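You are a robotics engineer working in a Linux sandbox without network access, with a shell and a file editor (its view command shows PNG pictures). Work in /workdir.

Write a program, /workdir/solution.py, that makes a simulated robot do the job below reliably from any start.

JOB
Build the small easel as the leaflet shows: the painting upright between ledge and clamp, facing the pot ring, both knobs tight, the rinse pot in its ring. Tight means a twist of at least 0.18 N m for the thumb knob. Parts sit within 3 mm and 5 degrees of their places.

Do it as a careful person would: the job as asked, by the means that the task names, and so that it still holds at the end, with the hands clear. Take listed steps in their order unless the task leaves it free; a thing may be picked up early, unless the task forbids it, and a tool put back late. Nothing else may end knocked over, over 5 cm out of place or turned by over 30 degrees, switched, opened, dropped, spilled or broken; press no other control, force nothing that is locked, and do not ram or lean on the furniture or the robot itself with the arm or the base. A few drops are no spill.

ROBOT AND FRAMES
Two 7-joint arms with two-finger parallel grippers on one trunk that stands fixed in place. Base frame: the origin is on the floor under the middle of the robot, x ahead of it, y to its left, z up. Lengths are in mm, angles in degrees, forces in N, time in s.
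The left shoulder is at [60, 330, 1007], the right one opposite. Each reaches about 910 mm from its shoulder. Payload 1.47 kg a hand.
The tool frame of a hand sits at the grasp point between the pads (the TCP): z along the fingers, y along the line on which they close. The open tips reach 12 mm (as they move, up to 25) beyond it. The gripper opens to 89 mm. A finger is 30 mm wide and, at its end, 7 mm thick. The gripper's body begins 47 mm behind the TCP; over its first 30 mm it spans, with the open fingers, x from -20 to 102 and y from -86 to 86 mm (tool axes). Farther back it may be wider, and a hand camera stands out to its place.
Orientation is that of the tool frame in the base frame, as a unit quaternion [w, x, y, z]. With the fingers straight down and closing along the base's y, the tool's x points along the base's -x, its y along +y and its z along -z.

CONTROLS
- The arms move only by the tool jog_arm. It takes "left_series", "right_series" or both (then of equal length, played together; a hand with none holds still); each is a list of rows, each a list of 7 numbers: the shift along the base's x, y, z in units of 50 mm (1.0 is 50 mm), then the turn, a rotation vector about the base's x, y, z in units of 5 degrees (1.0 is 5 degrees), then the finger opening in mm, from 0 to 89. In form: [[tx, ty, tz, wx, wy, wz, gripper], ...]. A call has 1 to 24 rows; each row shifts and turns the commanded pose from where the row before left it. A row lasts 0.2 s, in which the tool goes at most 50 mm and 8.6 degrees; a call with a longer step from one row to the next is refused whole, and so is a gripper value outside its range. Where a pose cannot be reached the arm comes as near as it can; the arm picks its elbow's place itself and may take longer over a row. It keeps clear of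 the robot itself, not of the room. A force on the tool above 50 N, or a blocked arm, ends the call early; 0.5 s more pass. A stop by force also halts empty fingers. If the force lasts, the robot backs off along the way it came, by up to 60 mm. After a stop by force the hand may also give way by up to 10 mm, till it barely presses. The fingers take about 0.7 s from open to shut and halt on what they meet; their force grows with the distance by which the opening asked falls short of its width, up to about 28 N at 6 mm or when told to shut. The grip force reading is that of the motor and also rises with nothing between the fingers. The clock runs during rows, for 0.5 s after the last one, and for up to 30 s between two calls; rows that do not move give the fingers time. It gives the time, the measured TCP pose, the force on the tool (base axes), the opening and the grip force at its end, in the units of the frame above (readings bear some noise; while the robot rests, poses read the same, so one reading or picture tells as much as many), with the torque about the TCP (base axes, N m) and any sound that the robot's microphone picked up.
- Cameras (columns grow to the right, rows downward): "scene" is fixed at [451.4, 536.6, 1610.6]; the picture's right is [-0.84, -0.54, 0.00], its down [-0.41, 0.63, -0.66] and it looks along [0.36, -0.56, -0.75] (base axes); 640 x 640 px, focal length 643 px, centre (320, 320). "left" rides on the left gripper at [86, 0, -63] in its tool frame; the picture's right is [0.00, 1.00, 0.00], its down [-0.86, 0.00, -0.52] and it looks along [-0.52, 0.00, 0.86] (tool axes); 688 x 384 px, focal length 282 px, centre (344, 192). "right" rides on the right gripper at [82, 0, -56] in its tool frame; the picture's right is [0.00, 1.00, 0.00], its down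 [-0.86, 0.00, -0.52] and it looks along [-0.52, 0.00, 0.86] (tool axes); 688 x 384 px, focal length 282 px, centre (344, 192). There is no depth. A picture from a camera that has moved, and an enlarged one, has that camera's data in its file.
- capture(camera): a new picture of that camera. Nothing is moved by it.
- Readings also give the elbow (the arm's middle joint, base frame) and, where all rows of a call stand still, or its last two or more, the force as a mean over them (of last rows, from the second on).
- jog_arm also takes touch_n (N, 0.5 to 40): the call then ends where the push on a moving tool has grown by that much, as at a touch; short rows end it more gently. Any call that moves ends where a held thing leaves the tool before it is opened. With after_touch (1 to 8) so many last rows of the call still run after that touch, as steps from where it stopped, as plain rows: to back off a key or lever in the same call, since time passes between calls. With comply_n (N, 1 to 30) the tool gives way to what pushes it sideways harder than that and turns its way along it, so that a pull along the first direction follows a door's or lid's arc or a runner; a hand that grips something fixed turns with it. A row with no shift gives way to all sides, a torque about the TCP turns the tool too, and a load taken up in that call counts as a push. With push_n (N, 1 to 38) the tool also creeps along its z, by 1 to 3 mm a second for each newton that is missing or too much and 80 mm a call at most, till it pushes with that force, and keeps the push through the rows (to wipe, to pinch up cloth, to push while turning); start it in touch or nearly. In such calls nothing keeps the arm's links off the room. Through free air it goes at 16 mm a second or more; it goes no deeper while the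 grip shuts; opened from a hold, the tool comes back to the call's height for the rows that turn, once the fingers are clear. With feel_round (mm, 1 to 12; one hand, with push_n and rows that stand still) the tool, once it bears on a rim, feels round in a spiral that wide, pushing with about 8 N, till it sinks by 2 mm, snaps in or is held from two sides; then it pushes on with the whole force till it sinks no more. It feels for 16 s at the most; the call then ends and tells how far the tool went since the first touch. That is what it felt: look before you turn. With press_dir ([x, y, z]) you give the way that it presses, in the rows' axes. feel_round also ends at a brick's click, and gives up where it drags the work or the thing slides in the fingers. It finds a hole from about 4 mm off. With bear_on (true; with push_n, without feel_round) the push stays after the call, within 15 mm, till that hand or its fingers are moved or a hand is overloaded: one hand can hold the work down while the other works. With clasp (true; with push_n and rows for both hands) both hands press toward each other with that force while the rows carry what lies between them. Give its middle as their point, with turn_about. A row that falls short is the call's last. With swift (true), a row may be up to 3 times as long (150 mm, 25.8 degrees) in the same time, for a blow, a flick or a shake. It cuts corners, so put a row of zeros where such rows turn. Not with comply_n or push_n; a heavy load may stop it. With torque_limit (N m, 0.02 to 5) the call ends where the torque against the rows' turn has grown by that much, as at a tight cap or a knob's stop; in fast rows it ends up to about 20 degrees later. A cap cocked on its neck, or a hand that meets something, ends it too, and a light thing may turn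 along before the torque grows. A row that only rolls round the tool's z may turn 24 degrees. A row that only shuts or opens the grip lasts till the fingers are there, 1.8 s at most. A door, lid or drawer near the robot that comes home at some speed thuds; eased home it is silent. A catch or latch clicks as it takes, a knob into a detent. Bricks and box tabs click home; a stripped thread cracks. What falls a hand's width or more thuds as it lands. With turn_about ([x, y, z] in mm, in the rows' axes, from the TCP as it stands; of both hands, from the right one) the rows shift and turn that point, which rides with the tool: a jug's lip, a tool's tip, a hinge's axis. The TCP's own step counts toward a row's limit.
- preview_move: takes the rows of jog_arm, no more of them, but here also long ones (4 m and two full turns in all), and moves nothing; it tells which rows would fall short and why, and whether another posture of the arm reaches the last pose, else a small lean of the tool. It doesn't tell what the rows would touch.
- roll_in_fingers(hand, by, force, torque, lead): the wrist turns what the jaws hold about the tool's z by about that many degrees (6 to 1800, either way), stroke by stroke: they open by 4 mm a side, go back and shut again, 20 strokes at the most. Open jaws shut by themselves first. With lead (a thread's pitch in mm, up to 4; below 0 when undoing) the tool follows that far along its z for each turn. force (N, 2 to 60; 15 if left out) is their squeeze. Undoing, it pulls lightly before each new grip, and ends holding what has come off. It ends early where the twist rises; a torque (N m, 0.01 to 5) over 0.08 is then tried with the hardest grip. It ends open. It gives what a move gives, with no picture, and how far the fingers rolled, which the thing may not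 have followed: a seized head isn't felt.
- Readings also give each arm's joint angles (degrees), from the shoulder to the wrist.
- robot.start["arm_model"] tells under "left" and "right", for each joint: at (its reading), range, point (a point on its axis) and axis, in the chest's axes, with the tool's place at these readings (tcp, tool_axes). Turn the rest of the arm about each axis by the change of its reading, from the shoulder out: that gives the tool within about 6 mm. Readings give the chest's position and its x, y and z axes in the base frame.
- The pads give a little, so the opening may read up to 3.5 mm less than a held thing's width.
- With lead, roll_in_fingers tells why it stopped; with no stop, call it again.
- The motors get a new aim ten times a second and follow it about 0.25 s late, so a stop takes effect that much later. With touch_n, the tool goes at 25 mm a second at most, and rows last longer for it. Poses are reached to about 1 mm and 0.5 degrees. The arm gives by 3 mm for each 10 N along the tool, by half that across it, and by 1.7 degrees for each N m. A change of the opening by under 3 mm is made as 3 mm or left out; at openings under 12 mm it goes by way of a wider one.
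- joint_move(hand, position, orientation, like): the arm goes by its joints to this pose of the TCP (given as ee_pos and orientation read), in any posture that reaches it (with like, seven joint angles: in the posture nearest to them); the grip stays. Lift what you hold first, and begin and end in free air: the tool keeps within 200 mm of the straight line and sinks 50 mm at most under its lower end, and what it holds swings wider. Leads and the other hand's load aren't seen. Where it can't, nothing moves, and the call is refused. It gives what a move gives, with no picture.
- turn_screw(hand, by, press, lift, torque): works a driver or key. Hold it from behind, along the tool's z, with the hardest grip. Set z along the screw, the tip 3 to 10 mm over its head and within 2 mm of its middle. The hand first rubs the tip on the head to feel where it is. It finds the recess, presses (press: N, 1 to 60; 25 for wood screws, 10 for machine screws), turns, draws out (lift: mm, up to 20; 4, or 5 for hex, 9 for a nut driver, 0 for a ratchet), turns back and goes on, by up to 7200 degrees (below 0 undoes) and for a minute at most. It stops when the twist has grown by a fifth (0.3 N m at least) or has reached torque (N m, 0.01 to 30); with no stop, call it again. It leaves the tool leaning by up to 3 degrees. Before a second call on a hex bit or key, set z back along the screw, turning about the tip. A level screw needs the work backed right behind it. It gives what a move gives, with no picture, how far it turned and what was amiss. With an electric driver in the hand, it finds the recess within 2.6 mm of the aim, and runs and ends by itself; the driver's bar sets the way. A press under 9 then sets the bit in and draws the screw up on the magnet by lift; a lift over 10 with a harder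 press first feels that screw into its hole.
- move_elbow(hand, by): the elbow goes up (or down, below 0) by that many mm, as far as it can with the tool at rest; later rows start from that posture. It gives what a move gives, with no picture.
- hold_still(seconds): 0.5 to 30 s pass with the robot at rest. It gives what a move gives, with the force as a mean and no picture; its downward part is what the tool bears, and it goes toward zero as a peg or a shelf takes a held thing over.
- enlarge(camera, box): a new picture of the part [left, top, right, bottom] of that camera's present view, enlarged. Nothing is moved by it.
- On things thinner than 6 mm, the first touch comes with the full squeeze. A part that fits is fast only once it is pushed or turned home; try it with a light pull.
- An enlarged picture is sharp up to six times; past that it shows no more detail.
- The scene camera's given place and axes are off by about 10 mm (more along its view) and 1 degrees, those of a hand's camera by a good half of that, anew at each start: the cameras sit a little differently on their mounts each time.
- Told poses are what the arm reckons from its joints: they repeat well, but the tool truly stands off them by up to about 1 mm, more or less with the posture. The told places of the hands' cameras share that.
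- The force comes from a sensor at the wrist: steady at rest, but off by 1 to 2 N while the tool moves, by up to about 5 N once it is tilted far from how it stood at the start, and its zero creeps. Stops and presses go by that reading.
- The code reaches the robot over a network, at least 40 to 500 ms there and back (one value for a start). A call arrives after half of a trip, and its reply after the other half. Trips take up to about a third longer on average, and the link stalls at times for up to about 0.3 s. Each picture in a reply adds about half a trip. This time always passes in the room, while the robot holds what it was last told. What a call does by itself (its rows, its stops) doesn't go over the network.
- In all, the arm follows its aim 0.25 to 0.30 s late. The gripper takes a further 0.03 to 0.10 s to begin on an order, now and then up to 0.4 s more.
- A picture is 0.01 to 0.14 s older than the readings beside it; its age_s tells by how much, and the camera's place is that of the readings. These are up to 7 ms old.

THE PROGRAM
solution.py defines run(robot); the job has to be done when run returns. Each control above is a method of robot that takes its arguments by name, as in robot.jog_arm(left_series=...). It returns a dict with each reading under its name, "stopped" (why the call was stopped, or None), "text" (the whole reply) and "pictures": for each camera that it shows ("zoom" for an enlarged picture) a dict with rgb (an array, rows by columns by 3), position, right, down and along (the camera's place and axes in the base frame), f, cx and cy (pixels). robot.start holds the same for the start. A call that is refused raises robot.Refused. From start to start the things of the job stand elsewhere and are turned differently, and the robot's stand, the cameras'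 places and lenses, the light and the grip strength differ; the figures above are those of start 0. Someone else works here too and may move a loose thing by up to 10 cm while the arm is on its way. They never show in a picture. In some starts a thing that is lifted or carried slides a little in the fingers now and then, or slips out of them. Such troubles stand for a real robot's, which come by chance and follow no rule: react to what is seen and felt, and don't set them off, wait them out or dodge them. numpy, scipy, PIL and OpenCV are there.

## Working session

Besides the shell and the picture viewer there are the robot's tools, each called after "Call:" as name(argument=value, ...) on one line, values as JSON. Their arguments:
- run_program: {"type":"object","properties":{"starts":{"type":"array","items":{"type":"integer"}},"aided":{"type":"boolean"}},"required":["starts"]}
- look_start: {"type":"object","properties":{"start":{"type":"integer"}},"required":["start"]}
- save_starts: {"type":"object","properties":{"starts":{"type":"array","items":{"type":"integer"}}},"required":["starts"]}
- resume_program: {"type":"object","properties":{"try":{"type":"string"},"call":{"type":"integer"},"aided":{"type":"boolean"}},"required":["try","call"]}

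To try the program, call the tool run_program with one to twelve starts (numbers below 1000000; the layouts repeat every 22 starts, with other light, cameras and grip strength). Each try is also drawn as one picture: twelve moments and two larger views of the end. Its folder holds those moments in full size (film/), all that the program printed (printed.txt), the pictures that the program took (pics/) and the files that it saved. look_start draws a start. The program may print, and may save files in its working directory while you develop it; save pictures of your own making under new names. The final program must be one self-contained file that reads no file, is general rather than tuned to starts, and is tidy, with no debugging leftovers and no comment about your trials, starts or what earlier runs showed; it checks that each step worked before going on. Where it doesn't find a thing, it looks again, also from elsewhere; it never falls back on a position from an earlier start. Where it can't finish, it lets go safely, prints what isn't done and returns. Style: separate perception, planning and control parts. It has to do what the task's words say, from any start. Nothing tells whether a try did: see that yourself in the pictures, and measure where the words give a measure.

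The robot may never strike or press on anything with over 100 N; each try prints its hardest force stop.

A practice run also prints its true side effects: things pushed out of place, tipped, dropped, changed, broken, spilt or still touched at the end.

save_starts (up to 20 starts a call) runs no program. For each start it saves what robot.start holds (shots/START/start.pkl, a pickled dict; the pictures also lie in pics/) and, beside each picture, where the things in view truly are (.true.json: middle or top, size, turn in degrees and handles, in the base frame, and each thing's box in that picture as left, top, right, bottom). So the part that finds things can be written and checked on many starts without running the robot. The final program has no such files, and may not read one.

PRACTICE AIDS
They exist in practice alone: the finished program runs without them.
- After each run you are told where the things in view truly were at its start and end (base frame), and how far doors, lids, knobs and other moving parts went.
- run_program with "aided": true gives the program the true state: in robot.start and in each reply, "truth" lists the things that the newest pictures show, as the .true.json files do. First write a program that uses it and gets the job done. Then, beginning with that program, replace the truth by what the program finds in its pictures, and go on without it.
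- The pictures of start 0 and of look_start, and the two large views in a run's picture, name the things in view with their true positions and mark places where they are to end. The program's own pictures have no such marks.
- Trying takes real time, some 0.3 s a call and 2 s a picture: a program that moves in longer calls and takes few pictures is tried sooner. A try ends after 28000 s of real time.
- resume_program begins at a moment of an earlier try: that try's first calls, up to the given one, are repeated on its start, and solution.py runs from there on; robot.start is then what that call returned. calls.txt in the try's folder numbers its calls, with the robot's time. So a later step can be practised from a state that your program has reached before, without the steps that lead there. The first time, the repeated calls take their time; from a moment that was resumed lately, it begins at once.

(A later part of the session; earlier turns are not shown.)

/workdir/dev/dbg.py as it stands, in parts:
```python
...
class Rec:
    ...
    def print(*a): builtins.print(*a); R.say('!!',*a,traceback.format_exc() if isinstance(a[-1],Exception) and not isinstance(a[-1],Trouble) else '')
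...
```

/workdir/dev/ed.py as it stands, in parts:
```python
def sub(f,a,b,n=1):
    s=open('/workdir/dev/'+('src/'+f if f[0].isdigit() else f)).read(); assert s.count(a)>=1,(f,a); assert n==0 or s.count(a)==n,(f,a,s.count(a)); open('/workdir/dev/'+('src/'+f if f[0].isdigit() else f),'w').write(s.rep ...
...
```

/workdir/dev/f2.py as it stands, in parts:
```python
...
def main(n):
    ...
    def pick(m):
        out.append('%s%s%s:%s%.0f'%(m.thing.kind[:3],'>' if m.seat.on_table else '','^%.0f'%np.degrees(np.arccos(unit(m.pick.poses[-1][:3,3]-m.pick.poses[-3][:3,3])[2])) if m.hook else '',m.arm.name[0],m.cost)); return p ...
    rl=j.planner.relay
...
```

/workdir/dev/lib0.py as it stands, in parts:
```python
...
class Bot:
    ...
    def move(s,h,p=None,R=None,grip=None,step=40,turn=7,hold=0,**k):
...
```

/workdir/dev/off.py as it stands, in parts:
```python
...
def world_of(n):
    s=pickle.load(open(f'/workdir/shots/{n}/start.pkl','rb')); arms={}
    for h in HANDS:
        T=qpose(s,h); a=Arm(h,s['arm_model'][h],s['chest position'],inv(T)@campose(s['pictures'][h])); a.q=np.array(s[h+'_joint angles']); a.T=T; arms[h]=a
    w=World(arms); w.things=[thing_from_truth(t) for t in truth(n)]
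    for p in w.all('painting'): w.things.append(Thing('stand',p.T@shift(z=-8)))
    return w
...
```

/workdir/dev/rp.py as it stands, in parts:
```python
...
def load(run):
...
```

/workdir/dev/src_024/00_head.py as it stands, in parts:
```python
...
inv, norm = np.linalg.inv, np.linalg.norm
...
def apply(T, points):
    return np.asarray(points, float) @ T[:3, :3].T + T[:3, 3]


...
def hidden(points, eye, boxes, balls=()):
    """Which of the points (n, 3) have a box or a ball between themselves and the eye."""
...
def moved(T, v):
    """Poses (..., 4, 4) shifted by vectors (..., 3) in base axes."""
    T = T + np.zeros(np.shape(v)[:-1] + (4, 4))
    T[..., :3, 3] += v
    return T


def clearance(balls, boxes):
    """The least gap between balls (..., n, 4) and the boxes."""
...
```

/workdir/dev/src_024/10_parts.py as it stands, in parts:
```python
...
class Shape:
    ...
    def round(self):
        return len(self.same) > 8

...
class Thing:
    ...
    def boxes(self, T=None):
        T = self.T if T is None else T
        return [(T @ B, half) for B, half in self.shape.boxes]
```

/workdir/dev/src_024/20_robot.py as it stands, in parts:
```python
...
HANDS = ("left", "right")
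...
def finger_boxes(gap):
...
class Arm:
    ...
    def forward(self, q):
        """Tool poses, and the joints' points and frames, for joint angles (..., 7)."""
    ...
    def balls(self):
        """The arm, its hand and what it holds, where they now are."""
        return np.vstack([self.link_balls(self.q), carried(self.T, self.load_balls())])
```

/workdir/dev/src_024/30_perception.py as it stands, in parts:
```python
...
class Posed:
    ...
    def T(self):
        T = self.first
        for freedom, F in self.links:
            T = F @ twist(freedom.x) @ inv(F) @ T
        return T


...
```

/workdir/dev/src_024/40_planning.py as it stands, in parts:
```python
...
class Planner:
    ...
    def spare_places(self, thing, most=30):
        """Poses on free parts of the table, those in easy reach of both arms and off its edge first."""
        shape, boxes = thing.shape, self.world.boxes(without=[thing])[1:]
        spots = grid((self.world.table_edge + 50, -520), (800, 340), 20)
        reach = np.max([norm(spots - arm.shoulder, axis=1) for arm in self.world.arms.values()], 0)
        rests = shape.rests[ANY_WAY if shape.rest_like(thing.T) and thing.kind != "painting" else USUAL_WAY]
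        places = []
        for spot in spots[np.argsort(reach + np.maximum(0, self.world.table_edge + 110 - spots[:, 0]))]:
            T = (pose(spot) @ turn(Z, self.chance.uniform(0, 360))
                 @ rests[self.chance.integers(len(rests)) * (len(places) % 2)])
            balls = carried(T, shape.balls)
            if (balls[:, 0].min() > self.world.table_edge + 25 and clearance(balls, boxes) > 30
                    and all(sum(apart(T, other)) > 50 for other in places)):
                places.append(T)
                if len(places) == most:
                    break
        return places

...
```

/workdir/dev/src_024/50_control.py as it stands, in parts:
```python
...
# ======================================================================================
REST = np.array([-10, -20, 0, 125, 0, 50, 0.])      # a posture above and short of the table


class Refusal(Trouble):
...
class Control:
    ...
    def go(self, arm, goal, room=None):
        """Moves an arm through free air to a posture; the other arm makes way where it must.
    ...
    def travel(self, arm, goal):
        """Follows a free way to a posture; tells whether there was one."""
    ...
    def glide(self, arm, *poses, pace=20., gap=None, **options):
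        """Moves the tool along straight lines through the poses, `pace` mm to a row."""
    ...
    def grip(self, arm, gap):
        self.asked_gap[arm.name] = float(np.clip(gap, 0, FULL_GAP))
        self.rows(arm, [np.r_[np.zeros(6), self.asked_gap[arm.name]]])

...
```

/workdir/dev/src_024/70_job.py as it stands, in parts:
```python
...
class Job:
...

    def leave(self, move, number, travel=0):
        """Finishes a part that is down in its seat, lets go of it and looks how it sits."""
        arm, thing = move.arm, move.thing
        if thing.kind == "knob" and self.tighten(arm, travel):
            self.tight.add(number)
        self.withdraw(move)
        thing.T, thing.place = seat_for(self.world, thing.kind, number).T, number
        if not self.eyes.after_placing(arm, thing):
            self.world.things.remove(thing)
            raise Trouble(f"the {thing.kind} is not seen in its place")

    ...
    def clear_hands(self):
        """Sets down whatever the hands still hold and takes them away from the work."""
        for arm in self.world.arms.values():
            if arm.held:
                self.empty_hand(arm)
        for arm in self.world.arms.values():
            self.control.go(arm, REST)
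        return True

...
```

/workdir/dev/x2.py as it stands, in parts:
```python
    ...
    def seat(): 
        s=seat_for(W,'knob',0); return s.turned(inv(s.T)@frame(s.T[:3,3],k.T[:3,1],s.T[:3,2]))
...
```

```bash
cd /workdir/dev; cat > t34.py <<'EOF'
from rp import *
for run in ('024_start46','024_start52','024_start55','024_start58'):
    calls,_,_=load(run)
    for n,(name,k,r) in calls.items():
        if name=='roll_in_fingers' and calls[n+1][0]!=name or name=='jog_arm' and calls.get(n+1,[0])[0]=='roll_in_fingers' or name=='roll_in_fingers' and run.endswith('52'):
            h=k.get('hand') or ('left' if 'left_series' in k else 'right')
            print(run[-2:],n,name[:4],r[h+'_ee_pos'],r[h+'_wrist_force'],r[h+'_ft_torque'],r['stopped'] and r['stopped'][:200])
EOF
python3 t34.py
```

```text
46 282 jog_ [622.3, -12.4, 1042.2] [0.8, -0.1, 0.5] [0.02, 0.04, 0.0] stopped in row 10 (left hand): the force on the tool changed by as much as was asked; the commanded pose now lies on the row's line, as far along as the tool got
46 285 roll [621.6, -15.1, 1037.4] [0.5, 0.1, 0.1] [0.01, 0.05, -0.01] the twist at the wrist rose to the torque asked for
46 335 jog_ [522.7, -69.8, 1042.6] [0.5, 0.1, 0.7] [-0.02, 0.0, -0.01] stopped in row 8 (left hand): the force on the tool changed by as much as was asked; the commanded pose now lies on the row's line, as far along as the tool got
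46 338 roll [523.8, -69.1, 1036.7] [-0.2, 0.5, 0.6] [-0.06, -0.04, 0.0] the twist at the wrist rose to the torque asked for
52 280 jog_ [630.5, -2.5, 1043.3] [0.7, 0.2, 0.9] [-0.07, 0.11, -0.02] stopped in row 10 (left hand): the force on the tool changed by as much as was asked; the commanded pose now lies on the row's line, as far along as the tool got
52 281 roll [632.0, -1.9, 1039.6] [0.5, 0.5, 0.4] [-0.05, 0.09, -0.04] None
52 282 roll [630.8, -0.3, 1036.6] [0.7, 0.1, 0.5] [0.02, 0.14, -0.03] None
52 283 roll [631.2, 0.8, 1037.3] [0.7, 0.4, 0.6] [-0.01, 0.12, -0.04] the twist at the wrist rose to the torque asked for
52 331 jog_ [531.2, -47.6, 1042.9] [0.8, 0.4, 1.3] [-0.01, 0.12, -0.02] stopped in row 9 (left hand): the force on the tool changed by as much as was asked; the commanded pose now lies on the row's line, as far along as the tool got
52 332 roll [533.1, -47.6, 1040.7] [0.5, 0.6, 0.6] [-0.03, 0.11, -0.03] None
52 333 roll [532.5, -47.7, 1038.8] [0.3, 0.7, 0.8] [-0.05, 0.07, -0.01] None
52 334 roll [532.7, -47.9, 1038.5] [0.3, 0.6, 0.7] [-0.03, 0.07, -0.01] the twist at the wrist rose to the torque asked for
55 280 jog_ [628.1, 3.1, 1042.8] [-1.2, -1.0, 1.0] [0.1, -0.16, 0.03] stopped in row 11 (left hand): the force on the tool changed by as much as was asked; the commanded pose now lies on the row's line, as far along as the tool got
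55 283 roll [626.2, 3.1, 1040.0] [-1.0, -0.8, -0.3] [0.1, -0.16, 0.02] the twist at the wrist rose to the torque asked for
55 335 jog_ [527.4, -43.2, 1042.3] [-0.7, -1.0, 0.3] [0.13, -0.18, 0.02] stopped in row 9 (left hand): the force on the tool changed by as much as was asked; the commanded pose now lies on the row's line, as far along as the tool got
55 338 roll [525.4, -44.6, 1039.3] [-1.4, -0.7, -0.2] [0.07, -0.23, 0.03] the twist at the wrist rose to the torque asked for
58 302 jog_ [626.2, -9.8, 1042.5] [0.1, 0.2, 0.2] [0.06, -0.03, 0.01] stopped in row 9 (left hand): the force on the tool changed by as much as was asked; the commanded pose now lies on the row's line, as far along as the tool got
58 305 roll [630.4, -11.5, 1039.5] [-0.4, 0.4, 0.3] [-0.02, -0.06, 0.0] the twist at the wrist rose to the torque asked for
58 385 jog_ [530.1, -56.2, 1042.7] [-0.5, 0.3, 0.6] [0.08, 0.03, -0.03] stopped in row 10 (left hand): the force on the tool changed by as much as was asked; the commanded pose now lies on the row's line, as far along as the tool got
58 388 roll [528.4, -54.7, 1037.7] [-0.1, 0.0, 0.1] [0.04, 0.0, -0.01] the twist at the wrist rose to the torque asked for
```

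```bash
cd /workdir/dev; cat > t35.py <<'EOF'
from fake import *
cams=[pickle.load(open(f'/workdir/shots/{n}/start.pkl','rb'))['pictures']['scene']['position'] for n in range(20)]
from rp import load
cams+=[load(r)[0][0][2]['pictures']['scene']['position'] for r in('024_start52','024_start55')]
print(np.array(cams).round().tolist())
w=world_of(0); a=w.arms['left']; w.unseen=[]; w.things=[]
pts=np.array([(x,y,z) for x in(530,640,700) for y in(-120,-20) for z in(780,900,1020)],float)
for q in([-10,-20,0,125,0,50,0],[-10,-15,0,140,0,45,0],[-10,-10,0,135,0,55,0],[0,-20,0,140,0,55,0],[-20,-15,0,135,0,58,0],[10,-15,0,135,0,58,0]):
    a.q=np.array(q,float); a.T=a.forward(a.q)[0]; b=a.balls()+[0,0,0,15]
    print(q,a.T[:3,3].round(),a.T[:3,2].round(2),'room %.0f'%clearance(a.balls()[3:],w.boxes()),[int(hidden(pts,np.array(c),[],b).sum()) for c in cams])
EOF
python3 t35.py; tail -8 ../runs/024_start55/log.txt | cut -c1-150
```

```text
[[451.0, 537.0, 1611.0], [140.0, 481.0, 1698.0], [415.0, -685.0, 1658.0], [365.0, -864.0, 1388.0], [471.0, -744.0, 1580.0], [527.0, 662.0, 1475.0], [595.0, 564.0, 1565.0], [181.0, 763.0, 2304.0], [358.0, 569.0, 1528.0], [714.0, 853.0, 1402.0], [693.0, -847.0, 1443.0], [364.0, 696.0, 1688.0], [492.0, -719.0, 1547.0], [372.0, 638.0, 1722.0], [141.0, 479.0, 1702.0], [409.0, -625.0, 1580.0], [565.0, 845.0, 1595.0], [660.0, 621.0, 1616.0], [341.0, 583.0, 1444.0], [572.0, -859.0, 1464.0], [379.0, 562.0, 1569.0], [69.0, 801.0, 1577.0]]
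[-10, -20, 0, 125, 0, 50, 0] [ 526.  412. 1095.] [ 0.4  0.1 -0.9] room 161 [0, 0, 0, 0, 0, 4, 0, 0, 14, 0, 0, 6, 0, 2, 0, 0, 4, 0, 18, 0, 9, 17]
[-10, -15, 0, 140, 0, 45, 0] [471. 402. 941.] [ 0.2  0.  -1. ] room 163 [0, 0, 0, 0, 0, 0, 0, 0, 0, 0, 0, 0, 0, 0, 0, 0, 0, 0, 5, 0, 0, 11]
[-10, -10, 0, 135, 0, 55, 0] [456. 400. 925.] [ 0.  0. -1.] room 164 [0, 0, 0, 0, 0, 0, 0, 0, 0, 0, 0, 0, 0, 0, 0, 0, 0, 0, 5, 0, 0, 13]
[0, -20, 0, 140, 0, 55, 0] [442. 330. 957.] [ 0.1  0.  -1. ] room 206 [0, 0, 0, 0, 0, 0, 0, 0, 4, 0, 0, 2, 0, 1, 0, 0, 0, 0, 11, 0, 1, 15]
[-20, -15, 0, 135, 0, 58, 0] [431. 465. 955.] [ 0.  0. -1.] room 103 [0, 0, 0, 0, 0, 0, 0, 0, 0, 0, 0, 0, 0, 0, 0, 0, 0, 0, 1, 0, 0, 11]
[10, -15, 0, 135, 0, 58, 0] [449. 261. 955.] [ 0. -0. -1.] room 204 [2, 3, 0, 0, 0, 1, 0, 1, 10, 0, 0, 4, 0, 3, 3, 0, 1, 0, 15, 0, 6, 18]
== mount knob 0 call 418 t=1105
== mount knob 1 call 418 t=1105
== mount pot 0 call 418 t=1105
  419 joint l [-10. -20.   0. 125.   0.  50.   0.] dq0 t=1110 p [526.2, 412.0, 1095.2] F [-1.2, -0.9, -0.5] g 69.1  
  420 joint r [  5. -23.   3. 103. -14.  71.  25.] dq0 t=1113 p [502.7, -310.4, 1265.5] F [0.5, 0.4, 0.4] g 61.1  
  421 joint r [-10. -20.   0. 125.   0.  50.   0.] dq0 t=1116 p [526.6, -412.2, 1095.1] F [0.8, 0.9, 0.4] g 61.1  
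!! The easel is built. 
END t=1116 cpu 123 mem 533
```

```bash
cd /workdir/dev; cat >> t35.py <<'EOF'
print()
import itertools
res=[]
for q in itertools.product((-50,-40,-30,-20),(-10,0,10),(0,),(120,130,140),(40,60,80),(40,55,70),(-150,-120,-90,-60,0,60,90,120,150)):
    ok=[]
    for h in HANDS:
        a=w.arms[h]; a.q=np.array(q,float); a.T=a.forward(a.q)[0]; b=a.balls()
        L=apply(inv(a.T@a.lens),pts); vis=((abs(L[:,0]/L[:,2])<1.15)&(abs(L[:,1]/L[:,2])<.62)&(L[:,2]>0)&~hidden(pts,(a.T@a.lens)[:3,3],[(a.T@B,hf) for B,hf in finger_boxes(89)])).sum()
        ok.append((vis,clearance(b[3:],w.boxes()),np.sqrt(((b[:,None,:3]-pts)**2).sum(-1)).min()))
    if min(o[1] for o in ok)>60 and min(o[0] for o in ok)>=14:
        a=w.arms['left']; hid=[int(hidden(pts,np.array(c),[],a.balls()+[0,0,0,15]).sum()) for c in cams]
        res.append((sum(hid)-ok[0][0]-ok[1][0],q,np.round(ok).tolist(),a.T[:3,3].round(),hid))
for r in sorted(res,key=lambda r:r[0])[:8]: print(*r)
EOF
python3 t35.py | tail -8
```

```text
-31 (-30, -10, 0, 140, 60, 70, 0) [[18.0, 68.0, 359.0], [18.0, 85.0, 220.0]] [466. 358. 965.] [0, 0, 0, 0, 0, 0, 0, 0, 0, 0, 0, 0, 0, 0, 0, 0, 0, 0, 0, 0, 0, 5]
-31 (-30, -10, 0, 140, 60, 70, 60) [[18.0, 68.0, 359.0], [18.0, 85.0, 230.0]] [466. 358. 965.] [0, 0, 0, 0, 0, 0, 0, 0, 0, 0, 0, 0, 0, 0, 0, 0, 0, 0, 0, 0, 0, 5]
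-31 (-30, -10, 0, 140, 60, 70, 90) [[18.0, 68.0, 348.0], [18.0, 85.0, 216.0]] [466. 358. 965.] [0, 0, 0, 0, 0, 0, 0, 0, 0, 0, 0, 0, 0, 0, 0, 0, 0, 0, 0, 0, 0, 5]
-31 (-30, -10, 0, 140, 80, 70, -90) [[18.0, 69.0, 341.0], [18.0, 85.0, 203.0]] [ 516.  359. 1016.] [0, 0, 0, 0, 0, 0, 0, 0, 0, 0, 0, 0, 0, 0, 0, 0, 0, 0, 0, 0, 0, 5]
-31 (-30, -10, 0, 140, 80, 70, -60) [[18.0, 69.0, 345.0], [18.0, 85.0, 207.0]] [ 516.  359. 1016.] [0, 0, 0, 0, 0, 0, 0, 0, 0, 0, 0, 0, 0, 0, 0, 0, 0, 0, 0, 0, 0, 5]
-31 (-30, -10, 0, 140, 80, 70, 0) [[18.0, 69.0, 361.0], [18.0, 85.0, 224.0]] [ 516.  359. 1016.] [0, 0, 0, 0, 0, 0, 0, 0, 0, 0, 0, 0, 0, 0, 0, 0, 0, 0, 0, 0, 0, 5]
-30 (-30, -10, 0, 140, 60, 70, 120) [[17.0, 68.0, 348.0], [18.0, 85.0, 212.0]] [466. 358. 965.] [0, 0, 0, 0, 0, 0, 0, 0, 0, 0, 0, 0, 0, 0, 0, 0, 0, 0, 0, 0, 0, 5]
-30 (-30, 0, 0, 140, 60, 70, 60) [[18.0, 61.0, 354.0], [18.0, 80.0, 225.0]] [455. 352. 902.] [0, 0, 0, 0, 0, 0, 0, 0, 0, 0, 0, 0, 0, 0, 0, 0, 0, 0, 0, 0, 0, 6]
```

```bash
cd /workdir/dev; export OMP_NUM_THREADS=1 OPENBLAS_NUM_THREADS=1; cat > /tmp/e.py <<'EOF'
from ed import *
sub('50_control.py','''# a posture above and short of the table
''','''# a posture above and short of the table
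PARKED = np.array([-30, -10, 0, 140, 60, 70, 0.])   # one low at the side, facing the work
''')
sub('70_job.py','''            self.control.go(arm, REST)
        return True''','''            if not self.control.travel(arm, PARKED):
                self.control.go(arm, REST)
        return True''')
sub('70_job.py','''    def leave(self, move, number, travel=0):''','''    def press_down(self, arm, seat):
        """Presses on a knob with shut fingers, since screwing can draw its mast up a little."""
        self.control.glide(arm, moved(arm.T, seat.up * 20), pace=10, gap=arm.gap)
        self.control.grip(arm, 0)
        self.control.glide(arm, moved(arm.T, -seat.up * 20), pace=2, touch_n=7)
        self.control.glide(arm, moved(arm.T, seat.up * 6), pace=6)

    def leave(self, move, number, travel=0):''')
sub('70_job.py','''            self.tight.add(number)
''','''            self.tight.add(number)
            self.press_down(arm, move.seat)
''')
sub('40_planning.py','''        for spot in spots[np.argsort(reach + np.maximum(0, self.world.table_edge + 110 - spots[:, 0]))]:''','''        for spot in spots[np.argsort(reach + 1.6 * np.maximum(0, self.world.table_edge + 130 - spots[:, 0]))]:''')
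sub('f2.py',"m.arm.name[0],m.cost)); return pk(m)","m.arm.name[0],m.cost)+(str(m.seat.T[:2,3].round()) if m.seat.on_table and m.thing.kind!='base' else '')); return pk(m)")
EOF
PYTHONPATH=. python3 /tmp/e.py; ./build.sh dbg.py; (python3 f2.py 0 1 6 7 > /tmp/f2a.txt 2>&1 & python3 f2.py 11 13 14 15 > /tmp/f2b.txt 2>&1; wait); cat /tmp/f2a.txt /tmp/f2b.txt | cut -c1-330; grep -h -A1 "^# before_pick knob" ../runs/024_start46/log.txt | cut -c1-120
```

```text
2630 ../solution.py
The easel is built.
0 [605. -74.] 25 bas>:l13 mas:l3 mas:r2 spa:l2 spa:l3 led:l5 pai^30:r8 cla:r1 rai:r2 kno:l1 J7=-52 kno:l1 J7=-60 [relay pot 8s] pot>:l1[610. 100.] pot:r4 n:l1.2 n:l1.1 n:r0.9 n:r0.9 calls 224 sim 388 real 33
The easel is built.
1 [ 605. -116.] 30 bas>:r1 mas:l2 mas:r2 spa:l2 spa:r2 led:l5 pai^14:r4 cla:r1 rai:r2 kno:l2 J7=-60 [relay knob 1s] kno>:l2[610.  60.] kno:l2 J7=-70 [relay pot 10s] pot>:l1[610.  60.] pot:r3 n:l1.5 n:r1.0 n:r0.9 n:r0.9 calls 239 sim 414 real 47
The easel is built.
6 [605. -92.] 25 bas>:r2 mas:r3 [relay mast 2s] mas>:r5[ 564. -254.] mas:r2 spa:l2 spa:r2 led:l5 pai:r7 cla:r1 rai:r2 kno:l2 J7=-52 kno:l5 J7=-60 [relay pot 10s] pot>:l1[610.  80.] pot:r5 n:l1.5 n:l1.1 n:r0.9 n:r0.9 calls 237 sim 410 real 41
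The easel is built.
7 [605. -86.] 20 bas>:r1 mas:r2 mas:l4 spa:l2 spa:l2 led:l5 pai^18:r5 cla:r1 rai:r2 kno:l2 J7=-115 kno:l1 J7=-55 [relay pot 8s] pot>:l1[610.  80.] pot:r5 n:l1.5 n:l1.1 n:r0.9 n:r0.9 calls 221 sim 381 real 46
The easel is built.
11 [605. -86.] 25 bas>:l8 mas:r3 [relay mast 1s] mas>:r5[ 564. -254.] mas:r2 spa:l2 spa:r2 led:l6 pai^30:r8 cla:r1 rai:r2 kno:l2 J7=-52 kno:l1 J7=-60 [relay pot 8s] pot>:l1[610.  80.] pot:r5 n:l1.5 n:l1.1 n:r0.9 n:r0.9 calls 240 sim 418 real 35
The easel is built.
13 [595. -98.] 25 bas>:r2 mas:r2 mas:r5 spa:l3 spa:r2 led:l6 pai:r8 cla:r1 rai:r2 kno:l2 J7=-55 [relay knob 1s] kno>:l2[610.  80.] kno:l2 J7=-62 [relay pot 9s] pot>:l1[610.  80.] pot:r3 n:l1.3 n:l1.1 n:r0.9 n:r0.9 calls 240 sim 411 real 36
The easel is built.
14 [605. -98.] 25 bas>:r3 bas>:r2 mas:r2 mas:r6 spa:l2 spa:r2 led:l5 pai^22:r6 cla:r1 rai:r2 kno:l2 J7=-52 kno:l1 J7=-63 [relay pot 8s] pot>:l4[610.  80.] pot:r4 n:l1.2 n:l1.1 n:r0.9 n:r0.9 calls 229 sim 402 real 44
The easel is built.
15 [605. -92.] 20 bas>:r1 mas:r2 mas:l4 spa:l2 spa:r2 led:l5 pai:r6 cla:r1 rai:r2 kno:l2 J7=-47 kno:l1 J7=-55 [relay pot 9s] pot>:l1[610.  80.] pot:r5 n:l1.5 n:l1.1 n:r0.9 n:r0.9 calls 225 sim 393 real 37
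# before_pick knob [654.4 307.5 748.9] cpu 0.7
  268 jog_a l (4, [-0.2, 0.4, -55.5, 0.1, -0.2, 0.2, 51.0]) touch_n=8   t=509 p [654.5, 308.0, 768.3] F [0.3, 0.3, 0.5] 
--
# before_pick knob [650.7 218.5 748.9] cpu 0.7
  321 jog_a l (4, [-0.0, 0.9, -54.8, -0.2, 0.0, -0.1, 51.0]) touch_n=8   t=740 p [650.6, 218.4, 768.7] F [-0.1, 0.0, 0.6
```

```bash
cd /workdir/dev; export OMP_NUM_THREADS=1 OPENBLAS_NUM_THREADS=1; cat > /tmp/e.py <<'EOF'
from ed import *
sub('70_job.py','moved(arm.T, seat.up * 20), pace=10, gap=arm.gap)','moved(arm.T, seat.up * 22), pace=10, gap=arm.gap)')
sub('70_job.py','moved(arm.T, -seat.up * 20), pace=2, touch_n=7)','moved(arm.T, -seat.up * 22), pace=2, touch_n=7)')
sub('40_planning.py','self.world.table_edge + 130 - spots','self.world.table_edge + 110 - spots')
EOF
PYTHONPATH=. python3 /tmp/e.py; ./build.sh dbg.py; (python3 f2.py 7 > /tmp/f2a.txt 2>&1 & python3 f2.py 11 > /tmp/f2b.txt 2>&1; wait); cat /tmp/f2a.txt /tmp/f2b.txt | cut -c1-330; cp -r src src_025
```

```text
2630 ../solution.py
The easel is built.
7 [605. -86.] 20 bas>:r1 mas:r2 mas:l4 spa:l2 spa:l2 led:l5 pai^18:r5 cla:r1 rai:r2 kno:l2 J7=-115 kno:l1 J7=-55 [relay pot 9s] pot>:l1[590.  80.] pot:r5 n:l1.6 n:l1.1 n:r0.9 n:r0.9 calls 226 sim 392 real 47
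The easel is built.
11 [605. -86.] 25 bas>:l8 mas:r3 [relay mast 1s] mas>:r5[ 703. -292.] mas:r2 spa:l2 spa:r2 led:l6 pai^30:r8 cla:r1 rai:r2 kno:l2 J7=-52 kno:l1 J7=-60 [relay pot 11s] pot>:l1[590.  80.] pot:r5 n:l1.2 n:l1.1 n:r0.9 n:r0.9 calls 239 sim 414 real 42
```

Call:
run_program(starts=[50,51,53,54,57,60,61,62])

```text
start 50: the program ran to its end; ended at 1173 s after 568 calls; force stops 0; side effects: mast knob2 on the floor; picture: runs/025_start50/film.png
truly, at the start (base frame, mm): easel base middle [662.0, -101.0, 769.0], turned -87.0 degrees; easel mast middle [728.0, 61.0, 748.0], turned -94.0 degrees; spacer block middle [629.0, 219.0, 753.0], turned -124.0 degrees; easel mast middle [656.0, -252.0, 748.0], turned -90.0 degrees; spacer block middle [542.0, 308.0, 753.0], turned -114.0 degrees; canvas ledge middle [749.0, 140.0, 750.0], turned -8.0 degrees; balloon painting middle [809.0, -478.0, 813.0], turned -69.0 degrees; canvas clamp middle [616.0, -357.0, 750.0], turned 8.0 degrees; head rail middle [624.0, -476.0, 747.0], turned 21.0 degrees; rinse pot middle [731.0, 279.0, 765.0], turned -74.0 degrees; thumb knob middle [562.0, 117.0, 749.0], turned -118.0 degrees; thumb knob middle [769.0, 214.0, 749.0], turned -87.0 degrees
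truly, at the end (base frame, mm): easel base middle [606.0, -92.0, 769.0], turned 25.0 degrees; easel mast middle [538.0, -77.0, 889.0], turned 25.0 degrees; spacer block middle [644.0, -45.0, 807.0], turned -65.0 degrees; easel mast middle [638.0, -30.0, 889.0], turned 25.0 degrees; spacer block middle [544.0, -92.0, 807.0], turned -155.0 degrees; canvas ledge middle [596.0, -71.0, 832.0], turned 25.0 degrees; balloon painting middle [595.0, -68.0, 901.0], turned 25.0 degrees; canvas clamp middle [585.0, -48.0, 966.0], turned 25.0 degrees; head rail middle [578.0, -34.0, 1002.0], turned 25.0 degrees; rinse pot middle [731.0, 279.0, 765.0], turned -74.0 degrees; thumb knob middle [628.0, -8.0, 1017.0], turned -111.0 degrees; canvas stand middle [809.0, -478.0, 760.0], turned -69.0 degrees
Trouble: the spacer is not where it was
Trouble: the knob is not seen in its place
Trouble: no knob is to be seen
Trouble: no knob is to be seen
Trouble: no knob is to be seen
Trouble: no knob is to be seen
Trouble: no knob is to be seen
Trouble: no knob is to be seen
Trouble: no knob is to be seen
Not done: knob, pot

start 51: the program ran to its end; ended at 1016 s after 459 calls; force stops 0; side effects: none; picture: runs/025_start51/film.png
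truly, at the start (base frame, mm): easel base middle [666.0, -99.0, 769.0], turned -112.0 degrees; easel mast middle [653.0, 76.0, 748.0], turned -91.0 degrees; spacer block middle [528.0, 130.0, 753.0], turned -71.0 degrees; easel mast middle [670.0, -276.0, 748.0], turned -91.0 degrees; spacer block middle [527.0, 215.0, 753.0], turned -112.0 degrees; canvas ledge middle [739.0, 159.0, 750.0], turned 2.0 degrees; balloon painting middle [866.0, -421.0, 813.0], turned -72.0 degrees; canvas clamp middle [588.0, -347.0, 750.0], turned 9.0 degrees; head rail middle [604.0, -471.0, 747.0], turned 6.0 degrees; rinse pot middle [784.0, 289.0, 765.0], turned -77.0 degrees; thumb knob middle [580.0, 145.0, 749.0], turned -106.0 degrees; thumb knob middle [720.0, 324.0, 749.0], turned -63.0 degrees
truly, at the end (base frame, mm): easel base middle [605.0, -92.0, 769.0], turned 25.0 degrees; easel mast middle [637.0, -31.0, 889.0], turned -65.0 degrees; spacer block middle [544.0, -92.0, 807.0], turned -65.0 degrees; easel mast middle [538.0, -77.0, 889.0], turned 25.0 degrees; spacer block middle [644.0, -45.0, 807.0], turned -65.0 degrees; canvas ledge middle [596.0, -71.0, 832.0], turned 25.0 degrees; balloon painting middle [594.0, -67.0, 901.0], turned 25.0 degrees; canvas clamp middle [584.0, -47.0, 966.0], turned 25.0 degrees; head rail middle [578.0, -34.0, 1002.0], turned 25.0 degrees; rinse pot middle [693.0, -113.0, 781.0], turned -12.0 degrees; thumb knob middle [527.0, -54.0, 1017.0], turned -103.0 degrees; thumb knob middle [627.0, -8.0, 1017.0], turned -151.0 degrees; canvas stand middle [857.0, -423.0, 760.0], turned -73.0 degrees
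Trouble: the mast is not where it was
The easel is built.

start 53: the program ran to its end; ended at 952 s after 406 calls; force stops 0; side effects: none; picture: runs/025_start53/film.png
truly, at the start (base frame, mm): easel base middle [651.0, -95.0, 769.0], turned -72.0 degrees; easel mast middle [686.0, 75.0, 748.0], turned -90.0 degrees; spacer block middle [539.0, 181.0, 753.0], turned -111.0 degrees; easel mast middle [642.0, -272.0, 748.0], turned -91.0 degrees; spacer block middle [547.0, 309.0, 753.0], turned -124.0 degrees; canvas ledge middle [694.0, 142.0, 750.0], turned -8.0 degrees; balloon painting middle [825.0, -412.0, 813.0], turned -126.0 degrees; canvas clamp middle [644.0, -352.0, 750.0], turned -9.0 degrees; head rail middle [642.0, -458.0, 747.0], turned 15.0 degrees; rinse pot middle [741.0, 249.0, 765.0], turned -75.0 degrees; thumb knob middle [666.0, 233.0, 749.0], turned -101.0 degrees; thumb knob middle [665.0, 319.0, 749.0], turned -100.0 degrees
truly, at the end (base frame, mm): easel base middle [606.0, -99.0, 769.0], turned 25.0 degrees; easel mast middle [638.0, -38.0, 889.0], turned -65.0 degrees; spacer block middle [545.0, -98.0, 807.0], turned -155.0 degrees; easel mast middle [538.0, -84.0, 889.0], turned 25.0 degrees; spacer block middle [645.0, -52.0, 807.0], turned -65.0 degrees; canvas ledge middle [596.0, -78.0, 832.0], turned 25.0 degrees; balloon painting middle [595.0, -74.0, 901.0], turned 25.0 degrees; canvas clamp middle [585.0, -53.0, 966.0], turned 25.0 degrees; head rail middle [578.0, -41.0, 1002.0], turned 25.0 degrees; rinse pot middle [693.0, -120.0, 781.0], turned -13.0 degrees; thumb knob middle [528.0, -61.0, 1017.0], turned -120.0 degrees; thumb knob middle [627.0, -15.0, 1017.0], turned -124.0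 degrees; canvas stand middle [820.0, -410.0, 760.0], turned -126.0 degrees
The easel is built.

start 54: the program ran to its end; ended at 932 s after 400 calls; force stops 0; side effects: none; picture: runs/025_start54/film.png
truly, at the start (base frame, mm): easel base middle [660.0, -86.0, 769.0], turned -92.0 degrees; easel mast middle [669.0, 81.0, 748.0], turned -88.0 degrees; spacer block middle [565.0, 152.0, 753.0], turned -112.0 degrees; easel mast middle [633.0, -255.0, 748.0], turned -96.0 degrees; spacer block middle [594.0, 323.0, 753.0], turned -100.0 degrees; canvas ledge middle [792.0, 147.0, 750.0], turned 5.0 degrees; balloon painting middle [830.0, -393.0, 813.0], turned -61.0 degrees; canvas clamp middle [653.0, -347.0, 750.0], turned -12.0 degrees; head rail middle [613.0, -460.0, 747.0], turned -28.0 degrees; rinse pot middle [758.0, 246.0, 765.0], turned -62.0 degrees; thumb knob middle [642.0, 222.0, 749.0], turned -77.0 degrees; thumb knob middle [726.0, 330.0, 749.0], turned -110.0 degrees
truly, at the end (base frame, mm): easel base middle [606.0, -86.0, 769.0], turned 20.0 degrees; easel mast middle [540.0, -65.0, 889.0], turned 20.0 degrees; spacer block middle [545.0, -80.0, 807.0], turned -70.0 degrees; easel mast middle [643.0, -28.0, 889.0], turned 20.0 degrees; spacer block middle [649.0, -43.0, 807.0], turned -70.0 degrees; canvas ledge middle [598.0, -64.0, 832.0], turned 20.0 degrees; balloon painting middle [596.0, -61.0, 901.0], turned 20.0 degrees; canvas clamp middle [589.0, -39.0, 966.0], turned 20.0 degrees; head rail middle [584.0, -26.0, 1002.0], turned 21.0 degrees; rinse pot middle [691.0, -114.0, 781.0], turned 14.0 degrees; thumb knob middle [635.0, -5.0, 1017.0], turned -103.0 degrees; thumb knob middle [531.0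, -42.0, 1017.0], turned 153.0 degrees; canvas stand middle [830.0, -394.0, 760.0], turned -61.0 degrees
Trouble: the rail lies elsewhere
The easel is built.

start 57: the program ran to its end; ended at 960 s after 475 calls; force stops 0; side effects: none; picture: runs/025_start57/film.png
truly, at the start (base frame, mm): easel base middle [650.0, -84.0, 769.0], turned -81.0 degrees; easel mast middle [686.0, 75.0, 748.0], turned -90.0 degrees; spacer block middle [590.0, 223.0, 753.0], turned -78.0 degrees; easel mast middle [687.0, -245.0, 748.0], turned -91.0 degrees; spacer block middle [538.0, 240.0, 753.0], turned -107.0 degrees; canvas ledge middle [640.0, 145.0, 750.0], turned -8.0 degrees; balloon painting middle [866.0, -461.0, 813.0], turned -59.0 degrees; canvas clamp middle [648.0, -337.0, 750.0], turned -6.0 degrees; head rail middle [600.0, -464.0, 747.0], turned 1.0 degrees; rinse pot middle [761.0, 246.0, 765.0], turned -128.0 degrees; thumb knob middle [650.0, 233.0, 749.0], turned -91.0 degrees; thumb knob middle [801.0, 150.0, 749.0], turned -104.0 degrees
truly, at the end (base frame, mm): easel base middle [606.0, -97.0, 769.0], turned 20.0 degrees; easel mast middle [541.0, -77.0, 889.0], turned -72.0 degrees; spacer block middle [545.0, -92.0, 807.0], turned -70.0 degrees; easel mast middle [644.0, -40.0, 889.0], turned 20.0 degrees; spacer block middle [650.0, -54.0, 807.0], turned 20.0 degrees; canvas ledge middle [599.0, -76.0, 832.0], turned 20.0 degrees; balloon painting middle [598.0, -73.0, 901.0], turned 20.0 degrees; canvas clamp middle [589.0, -52.0, 967.0], turned 20.0 degrees; head rail middle [585.0, -39.0, 1002.0], turned 20.0 degrees; rinse pot middle [691.0, -125.0, 781.0], turned -49.0 degrees; thumb knob middle [636.0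, -18.0, 1018.0], turned -113.0 degrees; thumb knob middle [533.0, -55.0, 1018.0], turned -121.0 degrees
Trouble: the base slipped out of the right hand
Trouble: no free way for the left arm
The easel is built.

start 60: the program ran to its end; ended at 1052 s after 450 calls; force stops 0; side effects: none; picture: runs/025_start60/film.png
truly, at the start (base frame, mm): easel base middle [663.0, -87.0, 769.0], turned -95.0 degrees; easel mast middle [705.0, 87.0, 748.0], turned -93.0 degrees; spacer block middle [528.0, 200.0, 753.0], turned -112.0 degrees; easel mast middle [713.0, -262.0, 748.0], turned -96.0 degrees; spacer block middle [542.0, 269.0, 753.0], turned -50.0 degrees; canvas ledge middle [689.0, 155.0, 750.0], turned 4.0 degrees; balloon painting middle [907.0, -328.0, 813.0], turned -99.0 degrees; canvas clamp middle [622.0, -333.0, 750.0], turned -4.0 degrees; head rail middle [691.0, -446.0, 747.0], turned 8.0 degrees; rinse pot middle [734.0, 272.0, 765.0], turned -79.0 degrees; thumb knob middle [660.0, 228.0, 749.0], turned -84.0 degrees; thumb knob middle [660.0, 300.0, 749.0], turned -102.0 degrees
truly, at the end (base frame, mm): easel base middle [605.0, -81.0, 769.0], turned 25.0 degrees; easel mast middle [637.0, -20.0, 889.0], turned -65.0 degrees; spacer block middle [644.0, -34.0, 807.0], turned -65.0 degrees; easel mast middle [537.0, -66.0, 889.0], turned 25.0 degrees; spacer block middle [544.0, -81.0, 807.0], turned -155.0 degrees; canvas ledge middle [595.0, -60.0, 832.0], turned 25.0 degrees; balloon painting middle [594.0, -56.0, 901.0], turned 25.0 degrees; canvas clamp middle [584.0, -36.0, 966.0], turned 25.0 degrees; head rail middle [577.0, -23.0, 1002.0], turned 25.0 degrees; rinse pot middle [691.0, -101.0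, 781.0], turned 0.0 degrees; thumb knob middle [626.0, 3.0, 1017.0], turned -161.0 degrees; thumb knob middle [527.0, -44.0, 1017.0], turned -129.0 degrees
The easel is built.

start 61: the program ran to its end; ended at 1058 s after 418 calls; force stops 0; side effects: none; picture: runs/025_start61/film.png
truly, at the start (base frame, mm): easel base middle [697.0, -105.0, 769.0], turned -83.0 degrees; easel mast middle [688.0, 62.0, 748.0], turned -95.0 degrees; spacer block middle [518.0, 140.0, 753.0], turned -100.0 degrees; easel mast middle [640.0, -284.0, 748.0], turned -99.0 degrees; spacer block middle [584.0, 315.0, 753.0], turned -85.0 degrees; canvas ledge middle [671.0, 151.0, 750.0], turned -5.0 degrees; balloon painting middle [890.0, -335.0, 813.0], turned -101.0 degrees; canvas clamp middle [686.0, -358.0, 750.0], turned 2.0 degrees; head rail middle [771.0, -478.0, 747.0], turned 12.0 degrees; rinse pot middle [764.0, 293.0, 765.0], turned -94.0 degrees; thumb knob middle [688.0, 232.0, 749.0], turned -72.0 degrees; thumb knob middle [669.0, 331.0, 749.0], turned -96.0 degrees
truly, at the end (base frame, mm): easel base middle [605.0, -110.0, 769.0], turned 25.0 degrees; easel mast middle [637.0, -49.0, 889.0], turned -65.0 degrees; spacer block middle [544.0, -110.0, 807.0], turned -155.0 degrees; easel mast middle [538.0, -95.0, 889.0], turned 25.0 degrees; spacer block middle [644.0, -63.0, 807.0], turned -65.0 degrees; canvas ledge middle [595.0, -89.0, 832.0], turned 25.0 degrees; balloon painting middle [594.0, -85.0, 901.0], turned 25.0 degrees; canvas clamp middle [585.0, -64.0, 966.0], turned 25.0 degrees; head rail middle [578.0, -52.0, 1002.0], turned 26.0 degrees; rinse pot middle [693.0, -130.0, 781.0], turned -38.0 degrees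; thumb knob middle [527.0, -73.0, 1017.0], turned -158.0 degrees; thumb knob middle [627.0, -26.0, 1017.0], turned 177.0 degrees
Trouble: the knob could not be gripped
The easel is built.

start 62: the program ran to its end; ended at 906 s after 447 calls; force stops 0; side effects: none; picture: runs/025_start62/film.png
truly, at the start (base frame, mm): easel base middle [702.0, -94.0, 769.0], turned -110.0 degrees; easel mast middle [649.0, 88.0, 748.0], turned -87.0 degrees; spacer block middle [679.0, 278.0, 753.0], turned -103.0 degrees; easel mast middle [685.0, -275.0, 748.0], turned -90.0 degrees; spacer block middle [569.0, 276.0, 753.0], turned -112.0 degrees; canvas ledge middle [660.0, 150.0, 750.0], turned 1.0 degrees; balloon painting middle [904.0, -321.0, 813.0], turned -96.0 degrees; canvas clamp middle [592.0, -347.0, 750.0], turned 18.0 degrees; head rail middle [640.0, -460.0, 747.0], turned 1.0 degrees; rinse pot middle [780.0, 251.0, 765.0], turned -62.0 degrees; thumb knob middle [645.0, 217.0, 749.0], turned -91.0 degrees; thumb knob middle [734.0, 321.0, 749.0], turned -114.0 degrees
truly, at the end (base frame, mm): easel base middle [605.0, -75.0, 769.0], turned 25.0 degrees; easel mast middle [637.0, -14.0, 889.0], turned -65.0 degrees; spacer block middle [644.0, -28.0, 807.0], turned -65.0 degrees; easel mast middle [538.0, -60.0, 889.0], turned 25.0 degrees; spacer block middle [544.0, -74.0, 807.0], turned -155.0 degrees; canvas ledge middle [596.0, -54.0, 832.0], turned 25.0 degrees; balloon painting middle [594.0, -50.0, 901.0], turned 25.0 degrees; canvas clamp middle [584.0, -29.0, 966.0], turned 25.0 degrees; head rail middle [578.0, -17.0, 1002.0], turned 25.0 degrees; rinse pot middle [692.0, -96.0, 781.0], turned 15.0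 degrees; thumb knob middle [528.0, -37.0, 1017.0], turned -172.0 degrees; thumb knob middle [626.0, 9.0, 1017.0], turned 152.0 degrees
Trouble: the mast lies elsewhere
The easel is built.
```

```bash
cd /workdir; awk '/^== mount knob 1/{c++} c==1' runs/025_start50/log.txt | sed -E 's/\[.[a-z ]*fingers rolled/ rolled/' | cut -c1-250 | head -60
```

```text
== mount knob 1 call 360 t=753
# next_move left [769.2 214.3 749.1] cost 5.0 table False hook None toolz [-0.0, -0.0, -1.0] -> [0.08, -0.17, -0.98] cpu 0.4
  361 joint r [  15.  -23.  -38.  130.   57.   89. -152.] dq0 t=758 p [432.3, -286.1, 1143.3] F [-0.4, 0.0, -0.2] g 0.0  
  362 joint l [ 9. 68.  1. 34. -1. 78. 82.] dq2 t=762 p [769.3, 214.3, 823.8] F [-0.1, -0.5, -0.4] g 43.2  
  363 jog_a l (1, [0.0, 0.0, 0.0, 0.0, 0.0, 0.0, 51.0])   t=764 p [769.2, 214.1, 823.6] F [0.0, -0.6, -0.1] g 51.3  
  364 capture left
  365 capture scene
# before_pick knob [768.5 211.8 749.1] cpu 0.8
  366 jog_a l (4, [-0.7, -2.3, -54.8, 0.0, -0.1, 0.3, 51.0]) touch_n=8   t=768 p [768.3, 212.2, 770.1] F [0.1, -0.5, 0.1] g 51.3  
  367 capture left
# between_fingers True kno:0.59/53 cpu 0.0
  368 jog_a l (1, [0.0, 0.0, 0.0, 0.0, 0.0, 0.0, 0.0])   t=770 p [768.4, 212.4, 769.2] F [-0.1, -0.6, 0.0] g 27.5  
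  369 jog_a l (6, [0.1, -0.6, 54.6, 0.1, 0.0, -0.3, 0.0])   t=772 p [768.2, 211.7, 823.8] F [0.0, -0.7, -0.2] g 27.5  
  370 joint l [27. 25. -1. 64.  4. 84. 68.] dq0 t=775 p [608.9, 43.1, 1090.6] F [0.1, -1.0, -0.1] g 27.3  
  371 joint l [42. 16. -6. 84.  7. 71. 60.] dq1 t=777 p [522.0, -47.9, 1066.0] F [0.1, -1.2, 0.1] g 27.3  
  372 capture left
  373 enlarge right
  374 enlarge scene
# before_placing knob [ 525.5  -50.  1048.7] | bas:0.94/181 cla:0.92/266 led:0.97/123 pai:0.90/109 mas:1.00/33 rai:0.90/228 mas:0.78/70 spa:0.81/21 kno:0.73/104 spa:0.81/21 kno:0.48/85 cpu 1.1
  375 jog_a l (1, [-1.2, 0.6, -0.9, -0.7, 2.0, -0.2, 0.0])   t=780 p [521.6, -47.0, 1066.0] F [0.0, -1.2, -0.2] g 27.3  
  376 jog_a l (3, [0.5, -3.0, -16.6, -0.2, -0.0, -0.2, 0.0])   t=782 p [521.7, -51.0, 1049.7] F [0.0, -1.4, -0.2] g 27.3  
  377 jog_a l (4, [1.9, -2.1, 0.4, 0.4, 0.1, 0.0, 0.0])   t=784 p [523.7, -52.4, 1050.4] F [-0.1, -1.0, -0.2] g 27.3  
  378 jog_a l (15, [1.7, -4.5, -21.9, -0.1, 0.0, 0.0, 0.0]) touch_n=4   t=786 p [524.0, -53.9, 1046.3] F [-0.3, -1.1, 0.8] g 27.3 STOP stopped in row 6 (left hand): the force on the tool changed by as much as was asked; the commanded pose now li 
# lower height 10.1 lateral [0.1 0.1] cpu 0.0
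  379 jog_a l (3, [-1.9, 3.9, 3.1, -0.2, -0.0, 0.0, 0.0])   t=787 p [521.2, -49.7, 1049.5] F [0.1, -1.4, -0.3] g 27.3  
  380 jog_a l (15, [2.7, -4.1, -21.7, -0.1, 0.0, 0.0, 0.0]) touch_n=4   t=790 p [522.4, -50.7, 1045.7] F [-0.1, -1.0, 0.6] g 27.3 STOP stopped in row 7 (left hand): the force on the tool changed by as much as was asked; the commanded pose now li 
# lower height 10.2 lateral [-0.1 -0. ] cpu 0.0
  381 jog_a l (3, [0.3, 0.1, 3.8, -0.2, -0.0, 0.0, 0.0])   t=791 p [521.8, -50.4, 1049.3] F [-0.1, -1.2, -0.4] g 27.3  
  382 jog_a l (15, [2.6, -3.9, -21.4, 0.3, 0.1, 0.0, 0.0]) touch_n=4   t=793 p [523.5, -51.5, 1045.9] F [-0.3, -1.1, 0.6] g 27.3 STOP stopped in row 6 (left hand): the force on the tool changed by as much as was asked; the commanded pose now li 
# lower height 10.2 lateral [0.6 0.3] cpu 0.0
  383 jog_a l (3, [-1.3, 0.7, 3.6, 0.3, 0.1, 0.0, 0.0])   t=794 p [521.6, -51.1, 1049.1] F [-0.1, -1.4, -0.3] g 27.3  
  384 jog_a l (15, [2.4, -3.5, -21.2, -0.2, -0.1, 0.0, 0.0]) touch_n=4   t=796 p [522.5, -51.3, 1046.0] F [-0.3, -1.2, 0.6] g 27.3 STOP stopped in row 7 (left hand): the force on the tool changed by as much as was asked; the commanded pose now li 
# lower height 10.4 lateral [-0.1  0.1] cpu 0.0
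  385 jog_a l (3, [0.4, 1.4, 3.5, -0.1, 0.0, 0.0, 0.0])   t=798 p [522.3, -50.3, 1048.8] F [-0.3, -1.3, -0.2] g 27.3  
  386 jog_a l (15, [2.4, -3.4, -20.9, -0.1, 0.0, 0.0, 0.0]) touch_n=4   t=800 p [523.2, -50.8, 1045.8] F [-0.2, -0.9, 0.7] g 27.3 STOP stopped in row 6 (left hand): the force on the tool changed by as much as was asked; the commanded pose now li 
# lower height 10.2 lateral [ 0.2 -0.1] cpu 0.0
  387 jog_a l (3, [-0.9, 1.7, 3.5, -0.1, 0.0, 0.0, 0.0])   t=802 p [521.3, -48.9, 1048.6] F [0.0, -1.3, -0.4] g 27.3  
  388 jog_a l (15, [2.7, -4.0, -20.9, -0.1, 0.0, 0.0, 0.0]) touch_n=4   t=804 p [523.0, -49.9, 1045.7] F [-0.3, -1.1, 0.6] g 27.3 STOP stopped in row 6 (left hand): the force on the tool changed by as much as was asked; the commanded pose now li 
# lower height 10.3 lateral [0.4 0.4] cpu 0.0
  389 jog_a l (3, [-1.8, 0.0, 3.6, 0.2, 0.2, 0.0, 0.0])   t=805 p [520.7, -49.3, 1049.4] F [0.1, -1.4, -0.4] g 27.3  
  390 jog_a l (15, [2.3, -4.4, -21.7, 0.0, -0.5, -0.0, 0.0]) touch_n=4   t=807 p [521.5, -51.5, 1043.2] F [-0.3, -1.3, 0.8] g 27.3 STOP stopped in row 8 (left hand): the force on the tool changed by as much as was asked; the commanded pose now li 
# lower height 7.7 lateral [ 0.3 -0.4] cpu 0.0
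# feel_for_stud True cpu 0.1
  391 roll_ l by=1080 lead=1 torque=0.27   t=828 p [521.3, -50.6, 1041.8] F [-0.3, -1.5, 0.6] g 0.0 STOP the grip shut on nothing ['heard: thud, thud, thud, thud', 'fingers rolled: 220.0', 'strokes: 2']
# tighten False cpu 0.0
  392 jog_a l (1, [0.0, 0.0, 0.0, 0.0, 0.0, 0.0, 43.0])   t=830 p [521.1, -50.9, 1041.6] F [-0.2, -1.4, 0.0] g 42.3  
  393 jog_a l (6, [-5.4, 11.3, 63.8, 0.0, 0.0, 0.0, 43.0])   t=832 p [515.3, -39.0, 1105.0] F [0.1, -1.5, -0.2] g 42.3  
  394 capture left
  395 enlarge right
  396 enlarge scene
# after_placing False knob [ 526.1  -54.9 1018. ] | bas:0.95/166 cla:0.93/237 led:0.98/160 pai:0.93/83 mas:0.96/36 rai:0.91/229 mas:0.96/37 spa:0.86/21 kno:0.18/158 kno:0.69/137 spa:0.86/21 | 0 cla[ 0.1  0.2  0.1 -7.1 -0.1 -0. ] pai[ 0.7 -0.2  0.1  0
!! Trouble: the knob is not seen in its place 
== recover knob 1 call 396 t=832
  397 joint l [ 96. -16.   1. 125. -64.  88. 110.] dq4 t=836 p [234.9, -58.6, 1136.3] F [1.3, -3.4, 3.0] g 42.3  
  398 enlarge left
  399 joint r [ -54.   -4.   17.  118.   70.  111. -120.] dq3 t=839 p [468.8, -333.7, 1157.8] F [-0.4, 0.0, -0.3] g 0.0  
  400 enlarge right
  401 enlarge scene
# find_on_easel knob 1 None cpu 0.9
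== find_missing None call 401 t=839
```

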